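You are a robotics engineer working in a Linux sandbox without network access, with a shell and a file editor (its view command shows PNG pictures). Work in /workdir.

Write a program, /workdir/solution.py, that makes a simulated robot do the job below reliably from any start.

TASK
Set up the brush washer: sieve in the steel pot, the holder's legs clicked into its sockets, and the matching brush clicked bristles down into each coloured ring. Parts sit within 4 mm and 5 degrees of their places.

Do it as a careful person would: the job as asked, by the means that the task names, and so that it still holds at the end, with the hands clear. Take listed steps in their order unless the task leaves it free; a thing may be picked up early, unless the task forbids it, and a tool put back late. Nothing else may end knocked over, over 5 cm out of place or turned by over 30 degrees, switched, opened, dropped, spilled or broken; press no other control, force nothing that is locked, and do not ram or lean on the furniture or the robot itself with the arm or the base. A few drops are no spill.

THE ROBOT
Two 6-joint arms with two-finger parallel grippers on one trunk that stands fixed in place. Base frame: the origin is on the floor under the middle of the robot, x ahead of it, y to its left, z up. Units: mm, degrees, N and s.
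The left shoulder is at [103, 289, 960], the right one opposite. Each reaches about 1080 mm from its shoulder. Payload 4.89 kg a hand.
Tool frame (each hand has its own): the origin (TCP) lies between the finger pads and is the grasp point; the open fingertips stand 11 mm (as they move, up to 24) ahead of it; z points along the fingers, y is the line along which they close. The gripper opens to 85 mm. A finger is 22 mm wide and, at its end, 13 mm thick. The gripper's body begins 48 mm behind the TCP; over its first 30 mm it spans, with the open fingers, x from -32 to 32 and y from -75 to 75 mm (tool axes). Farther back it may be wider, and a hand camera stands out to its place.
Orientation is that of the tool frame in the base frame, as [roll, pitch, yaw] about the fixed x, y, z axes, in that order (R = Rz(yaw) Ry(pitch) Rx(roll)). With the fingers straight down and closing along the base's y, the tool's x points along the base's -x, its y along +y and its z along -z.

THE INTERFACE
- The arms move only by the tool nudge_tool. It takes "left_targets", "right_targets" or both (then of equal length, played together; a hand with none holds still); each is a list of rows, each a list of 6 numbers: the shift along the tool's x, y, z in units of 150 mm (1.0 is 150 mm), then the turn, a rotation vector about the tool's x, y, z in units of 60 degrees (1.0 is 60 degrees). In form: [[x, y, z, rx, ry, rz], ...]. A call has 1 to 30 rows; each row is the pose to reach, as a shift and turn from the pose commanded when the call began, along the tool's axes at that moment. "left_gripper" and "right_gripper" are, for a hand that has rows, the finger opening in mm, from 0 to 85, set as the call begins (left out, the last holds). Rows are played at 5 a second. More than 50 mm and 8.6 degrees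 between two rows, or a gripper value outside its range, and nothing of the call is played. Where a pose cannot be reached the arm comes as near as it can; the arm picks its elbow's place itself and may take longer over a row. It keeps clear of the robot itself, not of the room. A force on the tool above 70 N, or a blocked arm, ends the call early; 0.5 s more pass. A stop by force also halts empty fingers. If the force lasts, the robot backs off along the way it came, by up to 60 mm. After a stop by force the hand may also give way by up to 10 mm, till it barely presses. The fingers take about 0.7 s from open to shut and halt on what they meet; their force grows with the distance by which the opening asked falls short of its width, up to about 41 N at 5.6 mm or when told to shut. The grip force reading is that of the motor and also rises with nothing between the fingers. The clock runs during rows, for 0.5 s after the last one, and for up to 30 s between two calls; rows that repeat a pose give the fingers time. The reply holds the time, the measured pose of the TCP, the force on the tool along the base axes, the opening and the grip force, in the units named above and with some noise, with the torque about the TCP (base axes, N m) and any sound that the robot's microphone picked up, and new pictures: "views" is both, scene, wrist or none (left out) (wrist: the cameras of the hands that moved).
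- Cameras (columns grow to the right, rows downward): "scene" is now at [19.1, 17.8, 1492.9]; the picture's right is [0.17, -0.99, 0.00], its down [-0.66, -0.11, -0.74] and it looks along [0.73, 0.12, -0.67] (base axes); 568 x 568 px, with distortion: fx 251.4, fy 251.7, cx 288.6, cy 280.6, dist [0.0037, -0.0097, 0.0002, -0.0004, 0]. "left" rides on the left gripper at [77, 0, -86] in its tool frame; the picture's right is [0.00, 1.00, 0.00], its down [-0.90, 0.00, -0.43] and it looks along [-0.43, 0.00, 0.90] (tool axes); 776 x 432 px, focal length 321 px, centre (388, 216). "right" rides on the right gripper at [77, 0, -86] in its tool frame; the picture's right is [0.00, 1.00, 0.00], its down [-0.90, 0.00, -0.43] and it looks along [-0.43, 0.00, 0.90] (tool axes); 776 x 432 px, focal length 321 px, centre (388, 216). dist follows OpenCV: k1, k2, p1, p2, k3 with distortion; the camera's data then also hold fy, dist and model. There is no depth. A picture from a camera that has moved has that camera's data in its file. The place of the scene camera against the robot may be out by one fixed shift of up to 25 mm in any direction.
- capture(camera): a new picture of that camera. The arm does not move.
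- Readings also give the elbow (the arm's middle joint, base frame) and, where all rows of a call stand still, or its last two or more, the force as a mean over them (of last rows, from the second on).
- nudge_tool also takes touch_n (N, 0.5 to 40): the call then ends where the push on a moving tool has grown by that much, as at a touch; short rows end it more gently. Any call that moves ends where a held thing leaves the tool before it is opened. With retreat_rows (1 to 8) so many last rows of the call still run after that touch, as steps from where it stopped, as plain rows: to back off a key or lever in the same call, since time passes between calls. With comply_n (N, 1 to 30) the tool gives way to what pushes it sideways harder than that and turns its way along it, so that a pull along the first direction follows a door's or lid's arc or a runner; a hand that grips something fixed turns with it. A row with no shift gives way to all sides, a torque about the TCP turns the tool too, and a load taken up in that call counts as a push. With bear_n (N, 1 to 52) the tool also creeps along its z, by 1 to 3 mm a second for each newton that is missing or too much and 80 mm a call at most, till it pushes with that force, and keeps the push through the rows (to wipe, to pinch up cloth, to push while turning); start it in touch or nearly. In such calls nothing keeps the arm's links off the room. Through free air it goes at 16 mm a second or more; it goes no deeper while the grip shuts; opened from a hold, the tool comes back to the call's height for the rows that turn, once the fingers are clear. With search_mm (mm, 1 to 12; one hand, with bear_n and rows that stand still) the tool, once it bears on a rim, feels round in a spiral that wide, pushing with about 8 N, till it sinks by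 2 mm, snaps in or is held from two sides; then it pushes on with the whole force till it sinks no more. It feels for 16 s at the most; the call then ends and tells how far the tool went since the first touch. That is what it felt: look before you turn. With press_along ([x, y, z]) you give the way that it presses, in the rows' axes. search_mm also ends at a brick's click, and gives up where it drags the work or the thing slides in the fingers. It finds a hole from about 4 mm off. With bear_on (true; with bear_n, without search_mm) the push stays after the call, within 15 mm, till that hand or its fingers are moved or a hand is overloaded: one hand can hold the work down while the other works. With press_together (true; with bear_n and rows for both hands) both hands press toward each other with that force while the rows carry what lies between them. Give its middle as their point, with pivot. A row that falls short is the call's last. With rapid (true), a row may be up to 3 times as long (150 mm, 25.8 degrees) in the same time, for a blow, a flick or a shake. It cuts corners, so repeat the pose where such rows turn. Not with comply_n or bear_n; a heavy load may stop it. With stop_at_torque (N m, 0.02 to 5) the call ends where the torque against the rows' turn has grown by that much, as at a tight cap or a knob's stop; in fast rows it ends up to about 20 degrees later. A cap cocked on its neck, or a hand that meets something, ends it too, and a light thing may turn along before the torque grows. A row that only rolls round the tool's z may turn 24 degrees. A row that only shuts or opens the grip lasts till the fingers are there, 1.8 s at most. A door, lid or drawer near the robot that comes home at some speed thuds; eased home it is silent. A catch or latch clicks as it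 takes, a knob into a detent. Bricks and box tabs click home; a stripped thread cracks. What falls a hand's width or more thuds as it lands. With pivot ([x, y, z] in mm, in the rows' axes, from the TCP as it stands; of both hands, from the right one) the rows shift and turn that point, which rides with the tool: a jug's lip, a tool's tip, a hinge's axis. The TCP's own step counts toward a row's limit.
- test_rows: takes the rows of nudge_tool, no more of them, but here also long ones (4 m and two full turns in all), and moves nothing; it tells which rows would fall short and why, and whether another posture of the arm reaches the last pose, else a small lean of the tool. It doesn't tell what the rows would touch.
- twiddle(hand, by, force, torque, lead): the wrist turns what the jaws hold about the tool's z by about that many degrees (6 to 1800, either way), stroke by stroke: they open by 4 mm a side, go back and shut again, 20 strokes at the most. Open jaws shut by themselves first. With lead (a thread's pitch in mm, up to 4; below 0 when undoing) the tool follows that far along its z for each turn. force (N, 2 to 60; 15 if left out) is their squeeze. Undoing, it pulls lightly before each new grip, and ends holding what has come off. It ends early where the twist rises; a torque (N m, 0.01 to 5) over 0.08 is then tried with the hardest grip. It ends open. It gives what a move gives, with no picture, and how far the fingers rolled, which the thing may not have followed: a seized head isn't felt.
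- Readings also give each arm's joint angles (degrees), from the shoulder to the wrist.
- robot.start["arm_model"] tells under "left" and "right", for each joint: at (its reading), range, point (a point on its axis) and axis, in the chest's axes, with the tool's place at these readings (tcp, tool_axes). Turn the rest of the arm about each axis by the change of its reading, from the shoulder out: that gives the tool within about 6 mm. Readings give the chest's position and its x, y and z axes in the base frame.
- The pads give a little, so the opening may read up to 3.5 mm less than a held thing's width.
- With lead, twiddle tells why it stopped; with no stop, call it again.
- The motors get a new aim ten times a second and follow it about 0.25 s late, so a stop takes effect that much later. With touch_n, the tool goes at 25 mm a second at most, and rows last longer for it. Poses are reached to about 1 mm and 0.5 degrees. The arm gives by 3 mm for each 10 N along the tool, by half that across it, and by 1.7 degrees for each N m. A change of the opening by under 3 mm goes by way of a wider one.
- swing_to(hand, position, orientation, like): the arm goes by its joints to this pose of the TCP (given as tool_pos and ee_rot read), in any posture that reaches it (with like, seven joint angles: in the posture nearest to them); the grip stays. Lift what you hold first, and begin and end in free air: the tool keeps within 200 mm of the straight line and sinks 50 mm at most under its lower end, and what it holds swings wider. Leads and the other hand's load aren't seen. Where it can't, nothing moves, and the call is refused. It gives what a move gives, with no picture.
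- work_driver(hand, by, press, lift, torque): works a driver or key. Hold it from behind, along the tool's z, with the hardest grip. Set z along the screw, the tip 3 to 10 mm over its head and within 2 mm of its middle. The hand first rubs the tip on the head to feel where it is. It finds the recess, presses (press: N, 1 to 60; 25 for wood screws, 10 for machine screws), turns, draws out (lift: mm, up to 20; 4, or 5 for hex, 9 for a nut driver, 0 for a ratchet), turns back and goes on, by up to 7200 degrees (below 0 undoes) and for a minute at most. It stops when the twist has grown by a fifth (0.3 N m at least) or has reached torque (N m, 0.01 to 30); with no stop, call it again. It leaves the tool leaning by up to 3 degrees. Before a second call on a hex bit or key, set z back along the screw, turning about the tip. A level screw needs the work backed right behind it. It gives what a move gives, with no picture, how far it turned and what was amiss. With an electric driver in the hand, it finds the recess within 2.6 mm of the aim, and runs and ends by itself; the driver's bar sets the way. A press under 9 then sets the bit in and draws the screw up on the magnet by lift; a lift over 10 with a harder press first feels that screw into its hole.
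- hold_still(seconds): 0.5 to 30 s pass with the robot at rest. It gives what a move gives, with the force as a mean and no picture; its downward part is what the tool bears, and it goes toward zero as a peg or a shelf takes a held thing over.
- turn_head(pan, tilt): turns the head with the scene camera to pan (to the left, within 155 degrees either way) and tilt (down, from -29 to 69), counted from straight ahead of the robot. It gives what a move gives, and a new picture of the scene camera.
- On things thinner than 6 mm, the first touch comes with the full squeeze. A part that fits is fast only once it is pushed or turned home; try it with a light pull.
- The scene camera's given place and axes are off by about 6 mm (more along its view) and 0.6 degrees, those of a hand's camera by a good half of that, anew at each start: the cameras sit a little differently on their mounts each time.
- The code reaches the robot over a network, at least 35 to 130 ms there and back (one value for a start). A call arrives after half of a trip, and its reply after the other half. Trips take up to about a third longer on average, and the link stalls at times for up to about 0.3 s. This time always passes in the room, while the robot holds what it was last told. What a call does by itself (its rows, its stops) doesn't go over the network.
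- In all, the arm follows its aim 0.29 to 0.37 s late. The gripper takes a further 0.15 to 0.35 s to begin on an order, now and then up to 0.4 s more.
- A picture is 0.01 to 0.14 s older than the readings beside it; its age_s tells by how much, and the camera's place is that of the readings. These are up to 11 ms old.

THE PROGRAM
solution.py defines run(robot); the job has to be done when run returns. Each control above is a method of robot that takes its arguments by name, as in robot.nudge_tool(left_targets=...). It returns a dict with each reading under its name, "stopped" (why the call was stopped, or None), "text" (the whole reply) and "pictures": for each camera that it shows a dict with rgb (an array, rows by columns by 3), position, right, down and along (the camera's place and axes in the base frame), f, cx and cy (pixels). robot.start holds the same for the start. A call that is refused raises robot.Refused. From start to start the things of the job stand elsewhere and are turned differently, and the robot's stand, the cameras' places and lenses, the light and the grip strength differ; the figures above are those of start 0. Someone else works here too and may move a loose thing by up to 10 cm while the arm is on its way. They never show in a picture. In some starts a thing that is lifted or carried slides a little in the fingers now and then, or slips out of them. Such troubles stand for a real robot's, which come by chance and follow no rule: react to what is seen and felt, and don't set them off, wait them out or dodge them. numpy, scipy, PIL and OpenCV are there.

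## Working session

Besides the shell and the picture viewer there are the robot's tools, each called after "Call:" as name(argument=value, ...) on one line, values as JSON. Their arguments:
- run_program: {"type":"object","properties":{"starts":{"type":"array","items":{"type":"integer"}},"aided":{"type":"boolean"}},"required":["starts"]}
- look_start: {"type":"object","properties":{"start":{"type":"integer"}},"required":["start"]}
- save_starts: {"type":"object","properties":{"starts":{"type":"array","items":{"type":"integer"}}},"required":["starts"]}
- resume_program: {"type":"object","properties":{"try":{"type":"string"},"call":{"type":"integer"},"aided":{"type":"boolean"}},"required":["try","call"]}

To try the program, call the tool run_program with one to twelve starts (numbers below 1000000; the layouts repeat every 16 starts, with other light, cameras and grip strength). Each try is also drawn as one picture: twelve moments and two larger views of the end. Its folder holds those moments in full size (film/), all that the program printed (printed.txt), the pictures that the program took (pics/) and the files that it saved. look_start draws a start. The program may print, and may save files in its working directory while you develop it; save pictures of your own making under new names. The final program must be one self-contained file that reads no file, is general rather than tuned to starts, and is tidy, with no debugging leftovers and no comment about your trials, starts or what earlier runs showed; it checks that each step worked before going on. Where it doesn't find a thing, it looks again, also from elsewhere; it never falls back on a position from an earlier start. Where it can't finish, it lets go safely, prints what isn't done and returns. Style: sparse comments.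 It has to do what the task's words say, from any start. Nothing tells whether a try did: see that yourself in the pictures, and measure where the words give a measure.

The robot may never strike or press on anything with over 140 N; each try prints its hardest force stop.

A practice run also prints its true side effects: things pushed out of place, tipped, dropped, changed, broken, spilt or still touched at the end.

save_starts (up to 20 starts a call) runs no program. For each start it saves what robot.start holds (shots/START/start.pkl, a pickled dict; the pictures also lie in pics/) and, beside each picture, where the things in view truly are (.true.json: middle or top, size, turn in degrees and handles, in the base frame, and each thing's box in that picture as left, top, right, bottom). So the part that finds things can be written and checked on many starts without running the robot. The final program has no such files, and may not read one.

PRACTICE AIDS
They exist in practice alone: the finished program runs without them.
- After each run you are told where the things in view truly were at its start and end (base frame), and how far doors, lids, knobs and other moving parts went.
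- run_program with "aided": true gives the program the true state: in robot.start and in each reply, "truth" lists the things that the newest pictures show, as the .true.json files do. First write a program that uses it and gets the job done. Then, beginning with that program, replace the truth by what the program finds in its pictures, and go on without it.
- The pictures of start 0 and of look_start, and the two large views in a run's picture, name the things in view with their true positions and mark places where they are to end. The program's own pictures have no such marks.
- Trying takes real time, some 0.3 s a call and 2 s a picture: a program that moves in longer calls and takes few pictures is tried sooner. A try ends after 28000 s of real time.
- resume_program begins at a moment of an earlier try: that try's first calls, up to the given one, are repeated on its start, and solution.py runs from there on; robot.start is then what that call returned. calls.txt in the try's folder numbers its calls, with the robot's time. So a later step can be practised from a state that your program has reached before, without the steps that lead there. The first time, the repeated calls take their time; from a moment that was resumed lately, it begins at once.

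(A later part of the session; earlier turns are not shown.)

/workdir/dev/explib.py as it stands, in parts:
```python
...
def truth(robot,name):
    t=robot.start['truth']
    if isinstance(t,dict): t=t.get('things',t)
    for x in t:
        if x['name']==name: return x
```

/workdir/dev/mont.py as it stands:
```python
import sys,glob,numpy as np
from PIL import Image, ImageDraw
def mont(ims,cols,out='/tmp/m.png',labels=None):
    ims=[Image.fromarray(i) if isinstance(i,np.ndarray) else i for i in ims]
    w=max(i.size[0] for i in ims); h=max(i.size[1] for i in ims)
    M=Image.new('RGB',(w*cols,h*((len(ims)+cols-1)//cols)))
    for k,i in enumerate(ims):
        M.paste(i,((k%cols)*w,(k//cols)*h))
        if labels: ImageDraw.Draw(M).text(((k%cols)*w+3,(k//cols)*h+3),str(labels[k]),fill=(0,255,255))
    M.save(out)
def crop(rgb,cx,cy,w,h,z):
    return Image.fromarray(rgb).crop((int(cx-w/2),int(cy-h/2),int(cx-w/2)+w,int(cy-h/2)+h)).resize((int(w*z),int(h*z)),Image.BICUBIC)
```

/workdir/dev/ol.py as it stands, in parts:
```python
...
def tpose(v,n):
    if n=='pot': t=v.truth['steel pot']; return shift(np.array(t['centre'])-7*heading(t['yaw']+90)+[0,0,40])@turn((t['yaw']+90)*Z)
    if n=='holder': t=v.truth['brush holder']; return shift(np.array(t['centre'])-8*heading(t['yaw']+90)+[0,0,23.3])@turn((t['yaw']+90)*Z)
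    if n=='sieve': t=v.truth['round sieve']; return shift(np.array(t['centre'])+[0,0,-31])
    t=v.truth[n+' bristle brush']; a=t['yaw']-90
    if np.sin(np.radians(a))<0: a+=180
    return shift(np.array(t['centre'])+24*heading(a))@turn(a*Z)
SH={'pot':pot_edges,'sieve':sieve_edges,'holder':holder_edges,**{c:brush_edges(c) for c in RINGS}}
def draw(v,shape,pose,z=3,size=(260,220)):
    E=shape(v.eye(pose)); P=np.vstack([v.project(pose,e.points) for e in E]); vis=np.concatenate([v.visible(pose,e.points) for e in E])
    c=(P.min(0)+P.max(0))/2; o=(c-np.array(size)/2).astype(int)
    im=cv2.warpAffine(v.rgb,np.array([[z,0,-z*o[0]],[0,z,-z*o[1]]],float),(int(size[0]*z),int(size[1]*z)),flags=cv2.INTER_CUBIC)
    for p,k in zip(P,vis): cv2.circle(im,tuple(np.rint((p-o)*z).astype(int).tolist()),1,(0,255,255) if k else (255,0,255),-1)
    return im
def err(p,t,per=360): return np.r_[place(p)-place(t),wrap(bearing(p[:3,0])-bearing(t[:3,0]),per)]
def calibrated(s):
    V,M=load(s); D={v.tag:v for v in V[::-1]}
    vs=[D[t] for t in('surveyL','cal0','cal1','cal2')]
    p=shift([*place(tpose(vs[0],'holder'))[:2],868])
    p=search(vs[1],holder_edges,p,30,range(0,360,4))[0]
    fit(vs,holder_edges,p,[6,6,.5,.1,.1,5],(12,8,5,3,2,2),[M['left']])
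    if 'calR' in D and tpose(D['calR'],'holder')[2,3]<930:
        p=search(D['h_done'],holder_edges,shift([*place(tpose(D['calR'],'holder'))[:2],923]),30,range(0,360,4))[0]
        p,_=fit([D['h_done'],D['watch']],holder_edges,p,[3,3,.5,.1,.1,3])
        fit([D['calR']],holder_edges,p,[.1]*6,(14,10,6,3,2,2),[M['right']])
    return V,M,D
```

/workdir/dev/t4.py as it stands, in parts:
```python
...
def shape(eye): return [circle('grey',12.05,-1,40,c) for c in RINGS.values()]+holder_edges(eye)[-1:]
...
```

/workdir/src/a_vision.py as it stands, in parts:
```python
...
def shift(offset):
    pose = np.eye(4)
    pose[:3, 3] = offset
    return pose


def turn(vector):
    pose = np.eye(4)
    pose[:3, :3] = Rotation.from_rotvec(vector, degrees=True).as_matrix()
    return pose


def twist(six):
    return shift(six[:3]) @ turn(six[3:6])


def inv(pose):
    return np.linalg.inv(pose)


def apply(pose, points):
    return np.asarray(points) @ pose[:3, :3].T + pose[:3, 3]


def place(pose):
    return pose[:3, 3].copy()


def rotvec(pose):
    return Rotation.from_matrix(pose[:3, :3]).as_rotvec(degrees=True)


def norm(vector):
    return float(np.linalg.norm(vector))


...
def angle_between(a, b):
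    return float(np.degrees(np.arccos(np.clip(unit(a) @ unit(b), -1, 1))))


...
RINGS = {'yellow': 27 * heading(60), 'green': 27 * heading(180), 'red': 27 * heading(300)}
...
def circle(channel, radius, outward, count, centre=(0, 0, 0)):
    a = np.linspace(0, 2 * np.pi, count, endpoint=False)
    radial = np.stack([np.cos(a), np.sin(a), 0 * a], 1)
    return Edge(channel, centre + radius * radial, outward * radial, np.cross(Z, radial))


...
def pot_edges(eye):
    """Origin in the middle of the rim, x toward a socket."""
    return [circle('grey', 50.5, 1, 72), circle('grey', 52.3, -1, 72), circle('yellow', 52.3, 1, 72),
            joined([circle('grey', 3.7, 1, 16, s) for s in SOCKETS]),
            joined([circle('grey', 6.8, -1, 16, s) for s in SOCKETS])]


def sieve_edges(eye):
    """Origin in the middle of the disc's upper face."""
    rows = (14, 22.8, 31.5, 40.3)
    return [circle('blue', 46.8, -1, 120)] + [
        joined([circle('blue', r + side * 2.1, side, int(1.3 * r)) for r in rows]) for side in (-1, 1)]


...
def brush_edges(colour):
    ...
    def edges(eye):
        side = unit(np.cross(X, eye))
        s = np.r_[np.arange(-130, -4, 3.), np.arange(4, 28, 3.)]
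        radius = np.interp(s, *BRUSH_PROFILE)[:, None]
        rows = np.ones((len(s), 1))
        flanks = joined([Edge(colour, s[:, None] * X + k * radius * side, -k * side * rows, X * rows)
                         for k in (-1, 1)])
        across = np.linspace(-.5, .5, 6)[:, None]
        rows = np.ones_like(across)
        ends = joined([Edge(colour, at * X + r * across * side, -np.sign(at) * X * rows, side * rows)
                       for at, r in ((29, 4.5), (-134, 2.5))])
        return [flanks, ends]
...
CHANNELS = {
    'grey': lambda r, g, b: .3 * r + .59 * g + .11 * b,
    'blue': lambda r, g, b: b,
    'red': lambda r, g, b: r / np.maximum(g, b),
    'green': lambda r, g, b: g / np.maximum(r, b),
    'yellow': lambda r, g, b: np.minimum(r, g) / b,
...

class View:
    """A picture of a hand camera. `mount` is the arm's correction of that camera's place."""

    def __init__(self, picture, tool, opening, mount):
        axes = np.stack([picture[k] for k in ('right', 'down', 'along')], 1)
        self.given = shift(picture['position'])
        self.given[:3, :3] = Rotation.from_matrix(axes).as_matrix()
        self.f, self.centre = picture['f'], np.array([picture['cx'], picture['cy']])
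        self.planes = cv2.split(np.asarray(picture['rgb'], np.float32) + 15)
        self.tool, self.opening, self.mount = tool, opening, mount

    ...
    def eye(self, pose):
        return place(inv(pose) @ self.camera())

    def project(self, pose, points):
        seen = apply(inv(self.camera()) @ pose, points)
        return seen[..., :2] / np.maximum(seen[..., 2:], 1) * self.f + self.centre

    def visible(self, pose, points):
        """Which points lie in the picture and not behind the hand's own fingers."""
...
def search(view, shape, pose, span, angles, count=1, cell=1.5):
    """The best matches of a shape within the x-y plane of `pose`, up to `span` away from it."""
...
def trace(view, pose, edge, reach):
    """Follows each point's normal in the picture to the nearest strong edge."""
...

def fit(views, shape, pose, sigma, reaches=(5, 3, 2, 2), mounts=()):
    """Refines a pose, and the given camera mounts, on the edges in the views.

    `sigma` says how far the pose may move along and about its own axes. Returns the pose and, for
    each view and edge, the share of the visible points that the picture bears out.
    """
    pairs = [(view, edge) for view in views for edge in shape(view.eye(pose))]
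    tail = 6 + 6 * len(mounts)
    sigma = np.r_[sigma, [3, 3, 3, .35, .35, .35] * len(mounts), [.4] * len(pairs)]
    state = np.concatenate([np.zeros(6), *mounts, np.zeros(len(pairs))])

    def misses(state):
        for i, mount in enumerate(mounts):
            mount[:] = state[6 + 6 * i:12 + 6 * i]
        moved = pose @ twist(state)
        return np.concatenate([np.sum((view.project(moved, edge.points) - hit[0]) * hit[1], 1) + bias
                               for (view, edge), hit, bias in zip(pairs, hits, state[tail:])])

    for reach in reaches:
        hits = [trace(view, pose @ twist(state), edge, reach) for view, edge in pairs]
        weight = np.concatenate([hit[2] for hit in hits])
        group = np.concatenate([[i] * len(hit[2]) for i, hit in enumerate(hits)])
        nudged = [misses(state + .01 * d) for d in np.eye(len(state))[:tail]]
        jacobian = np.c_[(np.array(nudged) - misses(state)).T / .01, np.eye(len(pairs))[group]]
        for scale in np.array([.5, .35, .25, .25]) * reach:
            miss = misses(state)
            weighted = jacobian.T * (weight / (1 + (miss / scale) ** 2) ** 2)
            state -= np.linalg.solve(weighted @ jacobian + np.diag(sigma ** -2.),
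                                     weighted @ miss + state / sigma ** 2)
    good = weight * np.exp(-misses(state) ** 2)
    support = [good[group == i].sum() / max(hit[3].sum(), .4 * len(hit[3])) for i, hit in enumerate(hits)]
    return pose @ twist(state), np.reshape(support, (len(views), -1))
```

```bash
cd /workdir/dev && cat > t6.py <<'E'
from ol import *
from scipy.optimize import least_squares
def ring(eye): return [circle('grey',12.05,-1,24,c) for c in RINGS.values()]
def rim(eye): return pot_edges(eye)[:1]
def disc(eye): return sieve_edges(eye)[:1]
for s in (0,1,3,4,7,9,11):
    V,M,D=calibrated(s); obs=[]; poses=[]
    for n,sh,h,tags in (('holder',ring,868,('surveyL','cal0','cal1','cal2','pot','s_above','s_near','s_side','h_above','h_near')),('pot',rim,880,('surveyL','cal1','cal2','pot','s_above','s_near','s_done'))):
        p=tpose(D['surveyL'],n); p[2,3]=h; poses.append(p)
        for t in tags:
            v=D[t]
            if v.visible(p,sh(Z)[0].points).mean()<.8: continue
            q=search(v,SH[n],p,12,range(-6,7,2),cell=1)[0]; q,sup=fit([v],SH[n],q,[4,4,4,.5,.5,3])
            if sup.mean()<.55: continue
            for e in sh(Z):
                hit=trace(v,q,e,2); obs.append((v,len(poses)-1,e,hit))
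    def res(x,use):
        M['left'][:]=x[:6]; out=[]
        for v,k,e,hit in obs:
            P=poses[k]@twist(np.r_[x[10+4*k:13+4*k],0,0,x[13+4*k]]); u=(v.project(P,e.points)-v.centre)/v.f
            u=u*(1+use[0]*x[6]/100+use[1]*x[7]/100*np.sum(u*u,1,keepdims=True))*v.f+v.centre
            out.append((np.sum((u-hit[0])*hit[1],1)+x[8+k])*hit[2])
        return np.concatenate(out+[x*.01])
    for use in ((0,0),(1,0),(1,1)):
        r=least_squares(res,np.zeros(18),args=(use,),loss='cauchy',f_scale=.5)
        print(s,use,'mount',r.x[:6],'f%,k1%',r.x[6:8],'holder',r.x[10:14],'pot',r.x[14:17],'mad',round(np.median(np.abs(r.fun[r.fun!=0])),3))
E
python t6.py
```

```text
0 (0, 0) mount [ 2.72 -0.73 -1.46  0.02  0.4   0.05] f%,k1% [0. 0.] holder [-1.97  0.11  1.02  0.11] pot [ 0.48 -0.04  2.5 ] mad 0.175
0 (1, 0) mount [ 2.74 -0.77 -1.1   0.02  0.39  0.05] f%,k1% [-0.14 -0.  ] holder [-1.97  0.1   0.96  0.12] pot [ 0.47 -0.02  2.49] mad 0.174
0 (1, 1) mount [ 2.78 -0.76 -1.42  0.02  0.38  0.05] f%,k1% [ 0.05 -0.44] holder [-1.98  0.11  0.98  0.11] pot [ 0.47 -0.02  2.48] mad 0.174
1 (0, 0) mount [-0.8  -1.61 -0.2   0.37  0.16  0.18] f%,k1% [-0. -0.] holder [-0.65 -0.91 -1.07  0.61] pot [-1.03 -0.46 -0.27] mad 0.176
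1 (1, 0) mount [-0.78 -1.6  -0.33  0.37  0.16  0.18] f%,k1% [ 0.04 -0.  ] holder [-0.65 -0.91 -1.02  0.61] pot [-1.03 -0.47 -0.21] mad 0.176
1 (1, 1) mount [-0.78 -1.6  -0.32  0.37  0.16  0.18] f%,k1% [ 0.04 -0.01] holder [-0.64 -0.91 -1.02  0.61] pot [-1.03 -0.47 -0.2 ] mad 0.175
3 (0, 0) mount [3.57 3.88 0.   0.27 0.11 0.07] f%,k1% [0. 0.] holder [-1.52  0.81  2.01  0.04] pot [-0.95  0.31  2.98] mad 0.168
3 (1, 0) mount [3.55 3.84 0.24 0.26 0.11 0.06] f%,k1% [-0.11  0.  ] holder [-1.52  0.81  1.98  0.05] pot [-0.96  0.28  3.03] mad 0.172
3 (1, 1) mount [3.55 3.86 0.2  0.26 0.11 0.06] f%,k1% [-0.05 -0.08] holder [-1.52  0.81  2.    0.05] pot [-0.95  0.3   3.01] mad 0.166
4 (0, 0) mount [ 1.72  0.36 -0.74  0.04 -0.24 -0.23] f%,k1% [-0. -0.] holder [-1.18 -0.43  0.12 -0.07] pot [-0.25 -0.51  1.2 ] mad 0.167
4 (1, 0) mount [ 1.72  0.36 -0.76  0.04 -0.24 -0.23] f%,k1% [0.01 0.  ] holder [-1.18 -0.43  0.13 -0.07] pot [-0.25 -0.51  1.2 ] mad 0.166
4 (1, 1) mount [ 1.69  0.35 -0.52  0.04 -0.23 -0.23] f%,k1% [ 0.05 -0.2 ] holder [-1.18 -0.43  0.11 -0.06] pot [-0.32 -0.5   1.03] mad 0.157
7 (0, 0) mount [ 1.01 -0.76  2.49 -0.55  0.44  0.15] f%,k1% [-0.  0.] holder [-1.17  0.01  0.95 -0.13] pot [-0.53  0.6   2.05] mad 0.192
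7 (1, 0) mount [ 0.99 -0.8   2.8  -0.54  0.44  0.14] f%,k1% [-0.1  0. ] holder [-1.16  0.03  0.83 -0.13] pot [-0.55  0.57  1.95] mad 0.194
7 (1, 1) mount [ 0.99 -0.81  2.81 -0.54  0.44  0.14] f%,k1% [-0.14  0.16] holder [-1.16  0.03  0.82 -0.13] pot [-0.57  0.56  2.  ] mad 0.189
9 (0, 0) mount [ 2.45 -1.01  3.32  0.24  0.3   0.06] f%,k1% [-0.  0.] holder [-0.62 -0.39  0.81 -0.27] pot [-0.23 -0.58  1.36] mad 0.14
9 (1, 0) mount [ 2.45 -1.    3.23  0.24  0.3   0.06] f%,k1% [ 0.03 -0.  ] holder [-0.62 -0.39  0.84 -0.27] pot [-0.24 -0.59  1.38] mad 0.14
9 (1, 1) mount [ 2.48 -0.98  3.31  0.24  0.3   0.06] f%,k1% [ 0.04 -0.14] holder [-0.61 -0.39  0.9  -0.27] pot [-0.27 -0.62  1.38] mad 0.142
11 (0, 0) mount [-2.7  -1.85 -3.25 -0.05  0.06  0.16] f%,k1% [-0.  0.] holder [-1.89 -0.1  -0.1   0.31] pot [ 0.57 -0.08  0.62] mad 0.174
11 (1, 0) mount [-2.78 -2.05 -2.17 -0.04  0.07  0.16] f%,k1% [-0.36  0.  ] holder [-1.94 -0.08 -0.55  0.31] pot [ 0.54 -0.22  0.39] mad 0.165
11 (1, 1) mount [-2.78 -2.03 -2.16 -0.05  0.07  0.16] f%,k1% [-0.36 -0.04] holder [-1.93 -0.08 -0.49  0.31] pot [ 0.56 -0.19  0.41] mad 0.166
```

```bash
cd /workdir/dev && cat > t7.py <<'E'
from ol import *
from scipy.optimize import least_squares
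for s in (0,1,3,4,7,9,11):
    V,M,D=calibrated(s); obs=[]; m0=M['right'].copy(); M['right'][:]=0
    for v in V:
        if v.tag not in('surveyR','b_above','b_near'): continue
        for c in RINGS:
            t=tpose(v,c)
            if abs(t[2,3]-818)>1 or v.truth[c+' bristle brush']['tilt']!=90: continue
            q=search(v,SH[c],t,10,range(-3,4,1),cell=1)[0]; q,sup=fit([v],SH[c],q,[8,4,10,.1,1,3],(12,8,5,3,2))
            if sup[0,0]<.7: continue
            for e in SH[c](v.eye(q)): obs.append((v,t,e,trace(v,q,e,2)))
    def res(x):
        M['right'][:]=x[:6]; out=[]
        for i,(v,t,e,hit) in enumerate(obs):
            P=e.points.copy()
            if i%2: P[:6,0]+=x[7]; P[6:,0]+=x[8]
            out.append((np.sum((v.project(t,P)-hit[0])*hit[1],1)+x[6]*(i%2==0))*hit[2])
        return np.concatenate(out+[x*.02])
    r=least_squares(res,np.zeros(9),loss='cauchy',f_scale=1)
    print(s,len(obs),m0,'->',r.x,round(np.median(np.abs(r.fun[r.fun!=0])),3))
E
python t7.py
```

```text
0 20 [-1.26 -0.14  1.24 -0.05  0.03  0.  ] -> [-3.39 -0.72  2.75  0.05  0.37  0.14 -0.13  0.15 -1.47] 0.395
1 30 [-0.61  0.75 -2.45 -0.08 -0.03 -0.04] -> [-1.01  1.31 -2.23  0.21 -0.23  0.51 -0.39  0.21 -1.74] 0.559
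3 28 [ 0.15 -1.68  4.02  0.2   0.08 -0.08] -> [-1.33 -1.16  8.24  0.46  0.33 -0.03 -0.2  -1.01 -3.14] 0.518
4 30 [-0.65  3.57  1.32 -0.2  -0.08  0.  ] -> [ 0.64  4.45  1.23  0.02 -0.42  0.03 -0.39 -0.47 -3.46] 0.425
7 24 [-1.68  4.05  2.76 -0.22 -0.05  0.08] -> [-2.5   3.71  2.61 -0.21  0.07 -0.51 -0.67  0.3  -3.58] 0.375
9 28 [ 0.74  1.18 -2.64 -0.16  0.08  0.06] -> [ 0.59  0.54 -3.94 -0.17  0.15  0.55 -0.25  1.1  -1.58] 0.424
11 24 [-0.53  2.76 -6.12 -0.33  0.02 -0.  ] -> [ 0.54  6.11 -7.28  0.16 -0.14  0.09 -0.24 -1.96 -4.07] 0.381
```

```bash
cd /workdir/src && python - <<'E'
s=open('a_vision.py').read()
s=s.replace("((29, 4.5), (-134, 2.5))","((29.3, 4.5), (-135.5, 2.5))")
s=s.replace("[3, 3, 3, .35, .35, .35]","[3, 3, 5, .35, .35, .35]")
s=s.replace("def fit(views, shape, pose, sigma, reaches=(5, 3, 2, 2), mounts=()):","def fit(views, shape, pose, sigma, frame=None, reaches=(8, 5, 3, 2, 2), mounts=()):")
s=s.replace("""    pairs = [(view, edge) for view""","""    frame = pose if frame is None else frame
    pairs = [(view, edge) for view""")
s=s.replace("""    def misses(state):
""","""    def moved(state):
        return frame @ twist(state) @ inv(frame) @ pose

    def misses(state):
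""")
s=s.replace("        moved = pose @ twist(state)\n","        now = moved(state)\n").replace("view.project(moved, edge.points)","view.project(now, edge.points)")
s=s.replace("trace(view, pose @ twist(state), edge, reach)","trace(view, moved(state), edge, reach)").replace("return pose @ twist(state), np","return moved(state), np")
open('a_vision.py','w').write(s)
E
cd ../dev && python - <<'E'
s=open('ol.py').read()
s=s.replace("(12,8,5,3,2,2),[M","None,(12,8,5,3,2,2),[M").replace("[.1]*6,(14","[.1]*6,None,(14")
open('ol.py','w').write(s)
E
cat > t8.py <<'E'
from ol import *
ims=[]
for s in (0,1,3,4,7,9,11):
    V,M,D=calibrated(s)
    for i,v in enumerate(V):
        if v.tag not in('b_stage','b_over'): continue
        w=V[i+1]
        if w.hand!='left': continue
        cs=[c for c in RINGS if norm(np.array(w.truth[c+' bristle brush']['centre'])-place(v.tool)+57*Z)<25 and w.truth[c+' bristle brush']['centre'][2]>1010]
        if not cs: continue
        c=cs[0]; t=w.truth[c+' bristle brush']
        frame=v.tool@shift(12*Z); p0=frame@turn(-25*Y)@turn(-90*X)@shift(80.5*X)
        p0=frame@turn(25*Y)@turn(-90*X)@shift(80.5*X) if p0[2,0]>-.9 else p0
        m=search(w,SH[c],p0,25,range(-30,31,2))[0]
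        out=[]
        for vs in ([w],[w,v]):
            p,sup=fit(vs,SH[c],m,[6,.7,6,1,5,1],frame)
            out+=[apply(inv(p0),apply(p,88*X))-88*X,sup.ravel()]
        print(s,v.tag,c,*out,'ctr err',apply(p,-23.5*X)-t['centre'],t['tilt'],round(angle_between(p[:3,0],-Z),1))
        if s in(3,11) : ims+=[draw(w,SH[c],p,2,(150,330)),draw(v,SH[c],p,1.5,(150,440))]
mont(ims,12)
E
python t8.py
```

```text
0 b_stage yellow [ 0.82 -1.86 -0.11] [0.1  0.93] [-0.58 -1.45  3.57] [0.1  0.92 0.74 0.  ] ctr err [1.81 2.28 0.05] 1 1.4
0 b_over yellow [ 1.6  -2.1  -0.71] [0.63 0.93] [-0.54 -1.68  3.83] [0.61 0.93 0.65 0.  ] ctr err [-0.38  1.09  0.22] 1 1.2
1 b_stage red [-0.   -1.26 -0.11] [0.16 0.99] [ 0.32 -0.41 -0.94] [0.19 1.   0.73 0.  ] ctr err [ 1.72  1.33 -0.92] 0 0.7
1 b_over red [ 1.33 -0.94 -0.49] [0.67 0.93] [ 1.56 -1.09 -1.06] [0.67 0.93 0.71 0.  ] ctr err [ 1.52  0.66 -2.25] 0 0.1
1 b_stage yellow [ -3.78 -13.38  -0.09] [0.08 0.89] [-2.26 -7.04 -2.83] [0.1  0.93 0.66 0.  ] ctr err [-1.48 -1.45 -0.88] 1 4.8
1 b_over yellow [-2.13 -1.94 -0.48] [0.51 0.94] [-1.34 -1.96 -2.5 ] [0.5  0.95 0.72 0.  ] ctr err [ 1.23  0.94 -1.42] 1 0.9
1 b_stage green [-4.3  17.46 -0.16] [0.09 0.89] [-2.96 15.56 -1.65] [0.08 0.95 0.53 0.  ] ctr err [12.06  7.5  -3.03] 1 15.6
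1 b_over green [-1.91 -3.34 -0.96] [0.54 0.25] [-1.03 -3.31 -3.43] [0.51 0.26 0.76 0.  ] ctr err [ 1.56  0.9  -0.4 ] 1 1.1
3 b_stage yellow [ 2.68 -2.61 -0.03] [0.15 0.96] [ 2.41 -3.18  0.49] [0.15 0.96 0.74 0.  ] ctr err [1.3  0.62 0.42] 1 0.4
3 b_over yellow [ 2.96 -4.29 -0.57] [0.64 0.97] [ 2.48 -4.18  0.2 ] [0.64 0.97 0.71 0.  ] ctr err [0.55 0.22 0.13] 1 1.1
3 b_stage green [17.96  2.79 -0.11] [0.18 0.  ] [17.8  -2.52  0.68] [0.15 0.   0.51 0.  ] ctr err [  1.71   1.57 -15.41] 1 0.8
3 b_over green [ 3.01 -0.2   1.92] [0.65 0.95] [ 3.01 -0.22  1.3 ] [0.65 0.92 0.71 0.  ] ctr err [ 0.15  1.2  -0.34] 1 0.6
3 b_stage red [-1.87  9.49 -0.13] [0.04 0.95] [-1.73 13.81 -0.19] [0.   0.5  0.68 0.  ] ctr err [ 2.13  2.56 -0.36] 0 7.8
3 b_over red [ 0.66  0.1  -0.42] [0.68 0.93] [0.03 0.1  1.1 ] [0.7  0.93 0.7  0.  ] ctr err [0.21 1.26 0.26] 0 0.5
4 b_stage red [ 2.13 -0.01 -0.3 ] [0.21 0.93] [ 2.57  1.61 -0.87] [0.21 0.95 0.71 0.  ] ctr err [ 1.54 -0.31 -1.5 ] 0 1.3
4 b_over red [ 1.79 -0.38  0.45] [0.67 0.89] [ 2.14 -0.44 -0.59] [0.67 0.83 0.69 0.  ] ctr err [ 0.92 -0.98 -0.63] 0 0.3
4 b_stage yellow [ 1.4  -0.24 -0.36] [0.18 0.96] [ 2.22  2.18 -2.3 ] [0.17 0.96 0.73 0.  ] ctr err [ 1.85 -0.11 -0.78] 1 1.8
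4 b_over yellow [ 1.7   0.74 -0.74] [0.62 0.77] [ 0.46  0.83 -2.44] [0.61 0.02 0.68 0.33] ctr err [ 0.69 -0.67  0.95] 1 0.6
4 b_stage green [-2.39 18.16 -0.16] [0.07 0.88] [-0.62 19.26 -4.69] [0.09 0.88 0.51 0.  ] ctr err [11.33  6.55 -4.27] 1 17.0
4 b_over green [ 0.32 -0.48 -0.39] [0.69 0.91] [ 1.95 -0.13 -3.75] [0.68 0.9  0.66 0.  ] ctr err [ 0.68 -0.71 -2.65] 1 1.2
7 b_stage green [-4.44 25.42 -0.16] [0.09 0.78] [-5.27 24.01  3.31] [0.09 0.76 0.34 0.  ] ctr err [14.66 11.85 -5.67] 1 22.7
7 b_over green [ 0.38 -1.02 -0.64] [0.61 0.93] [-1.18 -1.24  2.8 ] [0.59 0.86 0.75 0.  ] ctr err [-0.08  0.31 -0.46] 1 0.8
7 b_stage yellow [-1.98 17.67 -0.21] [0.1  0.99] [-3.03 13.64  3.86] [0.09 0.98 0.64 0.  ] ctr err [ 3.5   3.44 -0.89] 3 9.3
7 b_over yellow [-0.88  5.7  -0.56] [0.58 0.97] [-2.86  5.48  4.14] [0.58 0.97 0.73 0.  ] ctr err [0.01 0.44 0.49] 3 2.6
9 b_stage yellow [ 2.91 -1.94 -0.18] [0.21 0.96] [ 2.35 -4.75  0.47] [0.18 0.96 0.81 0.57] ctr err [-0.26 -0.1  -0.77] 1 2.3
9 b_over yellow [ 3.67 -2.9  -0.55] [0.63 0.93] [ 1.25 -2.69  0.52] [0.63 0.06 0.82 0.61] ctr err [ 0.29 -0.11  0.48] 1 1.2
9 b_stage red [ 0.03 -2.03 -0.08] [0.17 0.96] [-0.1  -1.99  0.47] [0.17 0.97 0.79 0.  ] ctr err [ 0.59  0.01 -1.03] 1 0.5
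9 b_over red [ 0.84 -1.71 -0.14] [0.66 0.95] [ 0.32 -1.68  1.19] [0.67 0.96 0.79 0.  ] ctr err [ 0.01 -0.05 -1.35] 1 0.9
9 b_stage green [ 2.01 11.11 -0.13] [0.12 0.97] [1.64 7.7  1.52] [0.13 0.96 0.57 0.  ] ctr err [ 5.83  4.53 -1.47] 1 7.9
9 b_over green [ 3.44 -0.76 -0.43] [0.65 0.95] [ 2.56 -1.05  1.23] [0.64 0.93 0.76 0.  ] ctr err [ 0.51  0.02 -2.19] 1 0.6
11 b_stage red [-0.37 -3.9  -0.22] [0.14 0.99] [-0.84 -3.88  1.1 ] [0.11 0.97 0.82 0.45] ctr err [-0.1  -0.52  0.24] 1 2.1
11 b_over red [ 0.33 -1.67 -0.43] [0.64 0.96] [-1.83 -1.46  1.38] [0.65 0.21 0.83 0.43] ctr err [ 0.55 -0.42  0.74] 1 1.0
11 b_stage yellow [-1.38 -6.32 -0.16] [0.11 0.97] [-1.44 -3.33  0.82] [0.11 0.94 0.81 0.45] ctr err [0.72 0.21 0.33] 1 1.5
11 b_over yellow [ 0.19 -0.72 -0.62] [0.57 0.96] [-1.57 -0.7   0.73] [0.57 0.46 0.81 0.39] ctr err [-0.23 -0.08 -0.01] 1 0.7
11 b_stage green [ 1.39 -2.53 -0.03] [0.12 0.98] [ 0.39 -5.38  2.2 ] [0.12 0.98 0.71 0.34] ctr err [0.91 0.47 0.48] 1 2.4
11 b_over green [ 1.56 -0.92 -0.54] [0.59 0.99] [-0.63 -2.69  1.61] [0.57 0.33 0.74 0.16] ctr err [ 0.18 -0.41  0.94] 1 1.2
```

View /tmp/m.png

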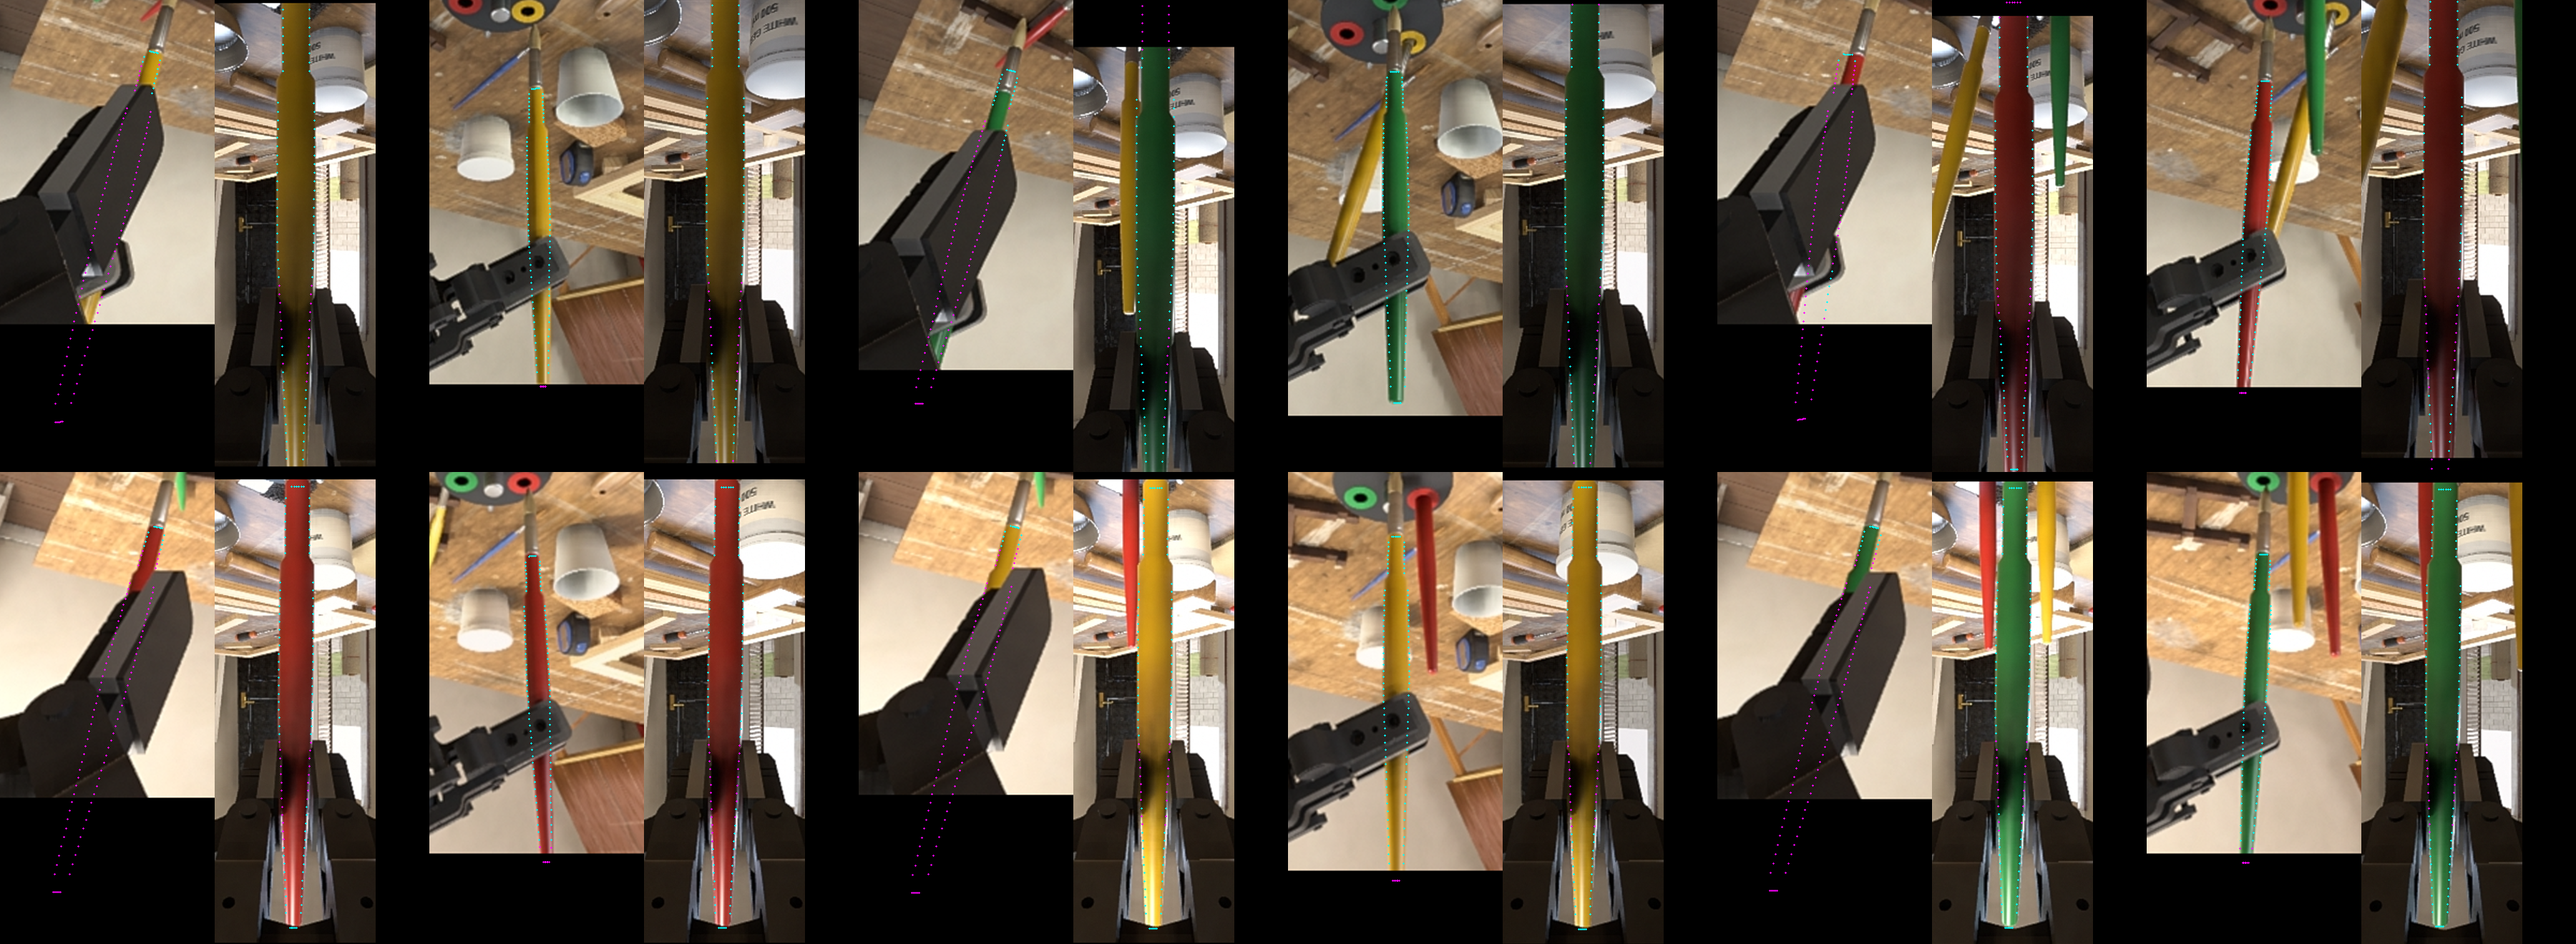

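```bash
cd /workdir/src && python - <<'E'
s=open('a_vision.py').read()
a=s.index('def fit(')
s=s[:a]+'''def fit(views, shape, pose, sigma, frame=None, reaches=(8, 5, 3, 2, 2), mount=None, seen=None):
    """Refines a pose on the edges in the views; returns it with each view's score, from 0 to 1.

    `sigma` is the pose's freedom along and about the axes of `frame`. A camera `mount` is refined too,
    in place, starting from where the part was `seen` in each view.
    """
    frame = pose if frame is None else frame
    pairs = [(i, edge) for i, view in enumerate(views) for edge in shape(view.eye(pose))]
    group = np.concatenate([[k] * len(edge.points) for k, (_, edge) in enumerate(pairs)])
    owner = np.array([i for i, _ in pairs])[group]
    state = np.zeros(6) if mount is None else np.r_[np.zeros(6), mount]
    free = len(state)
    sigma = np.r_[np.r_[sigma, MOUNT_SIGMA][:free], [.4] * len(pairs)]
    state = np.r_[state, np.zeros(len(pairs))]  # each edge may lie off by a bias of its own

    def moved(state):
        return frame @ twist(state) @ inv(frame) @ pose

    def misses(state):
        if mount is not None:
            mount[:] = state[6:12]
        now = moved(state)
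        pixels = np.vstack([views[i].project(now, edge.points) for i, edge in pairs])
        return np.sum((pixels - hits) * normals, 1) + state[free:][group]

    for reach in reaches:
        traces = [trace(views[i], seen[i] if seen else moved(state), edge, 3 if seen else reach)
                  for i, edge in pairs]
        hits, normals, weight, visible = map(np.concatenate, zip(*traces))
        seen = None
        nudged = np.array([misses(state + .01 * d) for d in np.eye(len(state))[:free]])
        jacobian = np.c_[(nudged - misses(state)).T / .01, np.eye(len(pairs))[group]]
        for scale in np.array([.5, .35, .25, .25]) * reach:
            miss = misses(state)
            weighted = jacobian.T * (weight / (1 + (miss / scale) ** 2) ** 2)
            state -= np.linalg.solve(weighted @ jacobian + np.diag(sigma ** -2.),
                                     weighted @ miss + state / sigma ** 2)
    agreed = np.bincount(owner, weight * np.exp(-misses(state) ** 2))
    return moved(state), agreed / np.maximum(np.bincount(owner, visible), .6 * np.bincount(owner))
'''
s=s.replace("\n\nclass View:","\nMOUNT_SIGMA = (3, 3, 5, .35, .35, .35)\n\n\nclass View:")
open('a_vision.py','w').write(s)
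E
cd ../dev && python - <<'E'
s=open('ol.py').read()
s=s.replace("[M['left']]","M['left']").replace("[M['right']]","M['right']")
open('ol.py','w').write(s)
E
cat > t9.py <<'E'
from ol import *
R={}
A={'pot':range(0,120,4),'sieve':[0],'holder':range(0,360,6)}
for s in range(12):
    V,M,D=calibrated(s)
    for n,tag,h in (('pot','surveyL',80),('sieve','surveyL',14),('holder','surveyL',68),('pot','pot',80),('pot','s_done',80),('sieve','s_above',14),('sieve','s_done',18),('holder','h_near',68),('holder','h_done',123),('holder','watch',123),('holder','calR',123),('red','surveyR',18),('yellow','surveyR',18),('green','surveyR',18)):
        if tag not in D: continue
        v=D[tag]; t=tpose(v,n)
        if abs(t[2,3]-800-h)>3: continue
        m=search(v,SH[n],shift([*place(t)[:2],800+h]),130,A.get(n,range(0,360,3)),count=4,cell=1.5 if 'surv' in tag else 1)
        F=[fit([v],SH[n],p,[4,4,3,.3,.3,4]) for p in m]
        ok=[norm(place(f[0]-t))<10 for f in F]
        R.setdefault((n,tag),[]).append((max([f[1][0] for f,o in zip(F,ok) if o],default=0),max([f[1][0] for f,o in zip(F,ok) if not o],default=0)))
    for tag in('s_side','h_side','s_over','h_over'):
        if tag not in D or D[tag].opening<5: continue
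        v=D[tag]; t=tpose(v,'pot'); t[2,3]=880
        R.setdefault(('pot',tag),[]).append((fit([v],pot_edges,t,[2,2,.3,.1,.1,1])[1][0],fit([v],pot_edges,shift([30,-40,0])@t,[2,2,.3,.1,.1,1])[1][0]))
        n='sieve' if tag[0]=='s' else 'holder'; t=tpose(v,n); fr=v.tool@shift([0,0,7 if n=='sieve' else 15])
        p,sc=fit([v],SH[n],t,[4,.7,4,1,6,3],fr)
        bad=[fit([v],SH[n],fr@twist(d)@inv(fr)@t,[4,.7,4,1,6,3],fr) for d in([0,0,0,0,5,0],[0,0,0,0,-5,0],[0,0,6,0,0,0],[0,0,0,0,10,0],[0,0,0,0,-15,0])]
        if tag[2]=='s': print(s,tag,err(p,t),rotvec(inv(t)@p),[(round(norm(place(b[0]-p)),1),round(b[1][0],2).item()) for b in bad])
        R.setdefault((n,tag),[]).append((sc[0],max([b[1][0] for b in bad if norm(place(b[0]-p))>2],default=0)))
for k,v in R.items(): v=np.array(v); print(k,'true',np.sort(v[:,0])[[0,1,len(v)//2]],'false max',v[:,1].max().round(2))
E
python t9.py; df -h /workdir | tail -1; ls ../runs/005_start4 ../runs/005_start4/pics | head -30
```

```text
0 s_side [-0.03  0.41  0.51 -0.01] [ 0.33  0.57 -0.01] [(6.9, 0.1), (0.0, 0.44), (0.2, 0.44), (13.1, 0.13), (19.2, 0.1)]
0 h_side [-1.07  0.96  0.8   0.31] [0.49 0.47 0.31] [(0.0, 0.67), (0.0, 0.66), (0.1, 0.68), (0.0, 0.67), (2.2, 0.42)]
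1 s_side [ 0.94  0.79  0.04 -0.07] [ 0.47  0.6  -0.08] [(7.2, 0.1), (0.1, 0.44), (0.2, 0.45), (11.9, 0.15), (19.0, 0.1)]
1 h_side [ 0.31 -0.71 -0.65  0.61] [-0.39  0.25  0.61] [(0.0, 0.65), (0.0, 0.63), (2.2, 0.55), (2.4, 0.56), (2.7, 0.43)]
3 s_side [ 0.36 -0.06 -0.39  0.01] [-0.03  0.06  0.01] [(6.4, 0.09), (0.2, 0.43), (0.2, 0.43), (10.9, 0.12), (18.5, 0.1)]
3 h_side [-0.47  1.12  0.15  0.43] [0.6  0.26 0.43] [(0.0, 0.64), (0.0, 0.64), (0.1, 0.64), (0.3, 0.64), (3.8, 0.38)]
4 s_side [ 0.44 -0.32 -0.83  0.15] [-0.19  0.49  0.15] [(2.8, 0.15), (0.1, 0.42), (0.2, 0.42), (13.1, 0.15), (19.0, 0.09)]
4 h_side [-0.69 -1.06 -0.61  0.16] [-0.18  0.18  0.16] [(0.0, 0.65), (0.0, 0.63), (0.0, 0.64), (0.1, 0.6), (3.3, 0.4)]
6 s_side [ 0.39 -0.39  0.49 -0.  ] [-0.03  0.55 -0.  ] [(3.9, 0.09), (0.2, 0.42), (0.4, 0.42), (11.0, 0.13), (19.3, 0.1)]
6 h_side [-1.17  0.04  0.16  0.22] [-0.62  0.05  0.22] [(0.1, 0.62), (0.1, 0.61), (0.1, 0.62), (0.2, 0.63), (1.7, 0.47)]
7 s_side [ 0.21 -0.07  0.27 -0.04] [ 0.21  0.64 -0.04] [(6.4, 0.09), (0.1, 0.42), (0.3, 0.41), (13.6, 0.16), (19.1, 0.11)]
7 h_side [ 0.46  0.78  0.27 -0.55] [-0.11 -0.2  -0.55] [(0.0, 0.66), (0.0, 0.66), (1.5, 0.54), (3.5, 0.43), (2.2, 0.45)]
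8 s_side [ 0.49  0.66 -0.52  0.09] [ 0.38 -0.95  0.09] [(6.1, 0.12), (0.0, 0.45), (0.2, 0.45), (11.5, 0.13), (18.6, 0.11)]
9 s_side [ 0.25 -0.06 -1.22 -0.01] [ 0.15 -0.73 -0.01] [(0.0, 0.44), (1.0, 0.35), (0.2, 0.44), (11.8, 0.15), (18.7, 0.11)]
9 h_side [-0.53 -0.65  0.14  0.09] [-0.2   0.11  0.09] [(0.1, 0.69), (0.1, 0.68), (0.2, 0.65), (1.3, 0.61), (1.7, 0.47)]
11 s_side [ 0.45 -0.04 -0.23  0.  ] [0.03 0.33 0.  ] [(7.2, 0.09), (0.0, 0.43), (0.3, 0.43), (12.9, 0.14), (19.8, 0.11)]
11 h_side [-0.39 -1.73 -0.19  0.66] [-0.57  0.31  0.66] [(0.1, 0.66), (0.6, 0.56), (0.1, 0.66), (0.0, 0.66), (3.8, 0.35)]
('pot', 'surveyL') true [0.58 0.6  0.68] false max 0.27
('sieve', 'surveyL') true [0.69 0.69 0.72] false max 0.3
('holder', 'surveyL') true [0.8  0.81 0.85] false max 0.49
('pot', 'pot') true [0.7  0.71 0.77] false max 0.26
('pot', 's_done') true [0.61 0.7  0.78] false max 0.24
('sieve', 's_above') true [0.51 0.53 0.56] false max 0.15
('sieve', 's_done') true [0.49 0.5  0.51] false max 0.18
('holder', 'h_near') true [0.76 0.77 0.79] false max 0.61
('holder', 'h_done') true [0.77 0.77 0.78] false max 0.56
('holder', 'watch') true [0.7  0.77 0.82] false max 0.45
('holder', 'calR') true [0.55 0.61 0.66] false max 0.49
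('red', 'surveyR') true [0.73 0.78 0.91] false max 0.8
('yellow', 'surveyR') true [0.6  0.63 0.74] false max 0.83
('green', 'surveyR') true [0.9  0.93 0.95] false max 0.79
('pot', 's_side') true [0.6  0.63 0.66] false max 0.09
('sieve', 's_side') true [0.41 0.41 0.43] false max 0.16
('pot', 'h_side') true [0.58 0.62 0.66] false max 0.1
('holder', 'h_side') true [0.62 0.64 0.66] false max 0.56
('pot', 's_over') true [0.4  0.45 0.48] false max 0.11
('sieve', 's_over') true [0.4  0.41 0.43] false max 0.2
('pot', 'h_over') true [0.34 0.37 0.42] false max 0.09
('holder', 'h_over') true [0.61 0.63 0.65] false max 0.56
/dev/vda        252G  2.2G   79G   3% /
../runs/005_start4:
calls.txt
film
film.png
log.pkl
pics
printed.txt
solution.py

../runs/005_start4/pics:
000_left.json
000_left.png
000_right.json
000_right.png
000_scene.json
000_scene.png
001_right.json
001_right.png
002_left.json
002_left.png
003_left.json
003_left.png
005_left.json
005_left.png
006_left.json
006_left.png
008_left.json
008_left.png
009_left.json
009_left.png
```

```bash
cd /workdir/dev && cat > t10.py <<'E'
from ol import *
ims=[]
for s in (11,0,6,7):
    V,M,D=calibrated(s); c='yellow'
    for v in [D['surveyR'],D['b_above']]:
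        t=tpose(v,c); t[2,3]=818
        m=search(v,SH[c],t,8,range(-4,5,2),cell=1)[0]
        p,sc=fit([v],SH[c],m,[8,4,3,.1,.5,4]); f,sf=fit([v],SH[c],p@shift(-106*X)@turn(180*Z),[8,4,3,.1,.5,4])
        print(s,v.tag,sc,sf)
        size=(260,120) if v.tag[0]=='s' else (120,330); z=2.5 if v.tag[0]=='s' else 2
        a=draw(v,SH[c],p,z,size); rgb=v.rgb
        ch=np.log(CHANNELS[c](*v.planes)); v.rgb=cv2.cvtColor(np.clip(ch*170+30,0,255).astype(np.uint8),cv2.COLOR_GRAY2RGB); b=draw(v,SH[c],p,z,size); v.rgb=rgb
        ims+=[np.ascontiguousarray(i if v.tag[0]=='s' else np.rot90(i)) for i in (a,b)]
mont(ims,4)
E
python t10.py
```

```text
11 surveyR [0.65] [0.58]
11 b_above [0.88] [0.61]
0 surveyR [0.61] [0.63]
0 b_above [0.68] [0.48]
6 surveyR [0.63] [0.54]
6 b_above [0.85] [0.59]
7 surveyR [0.75] [0.76]
7 b_above [0.93] [0.47]
```

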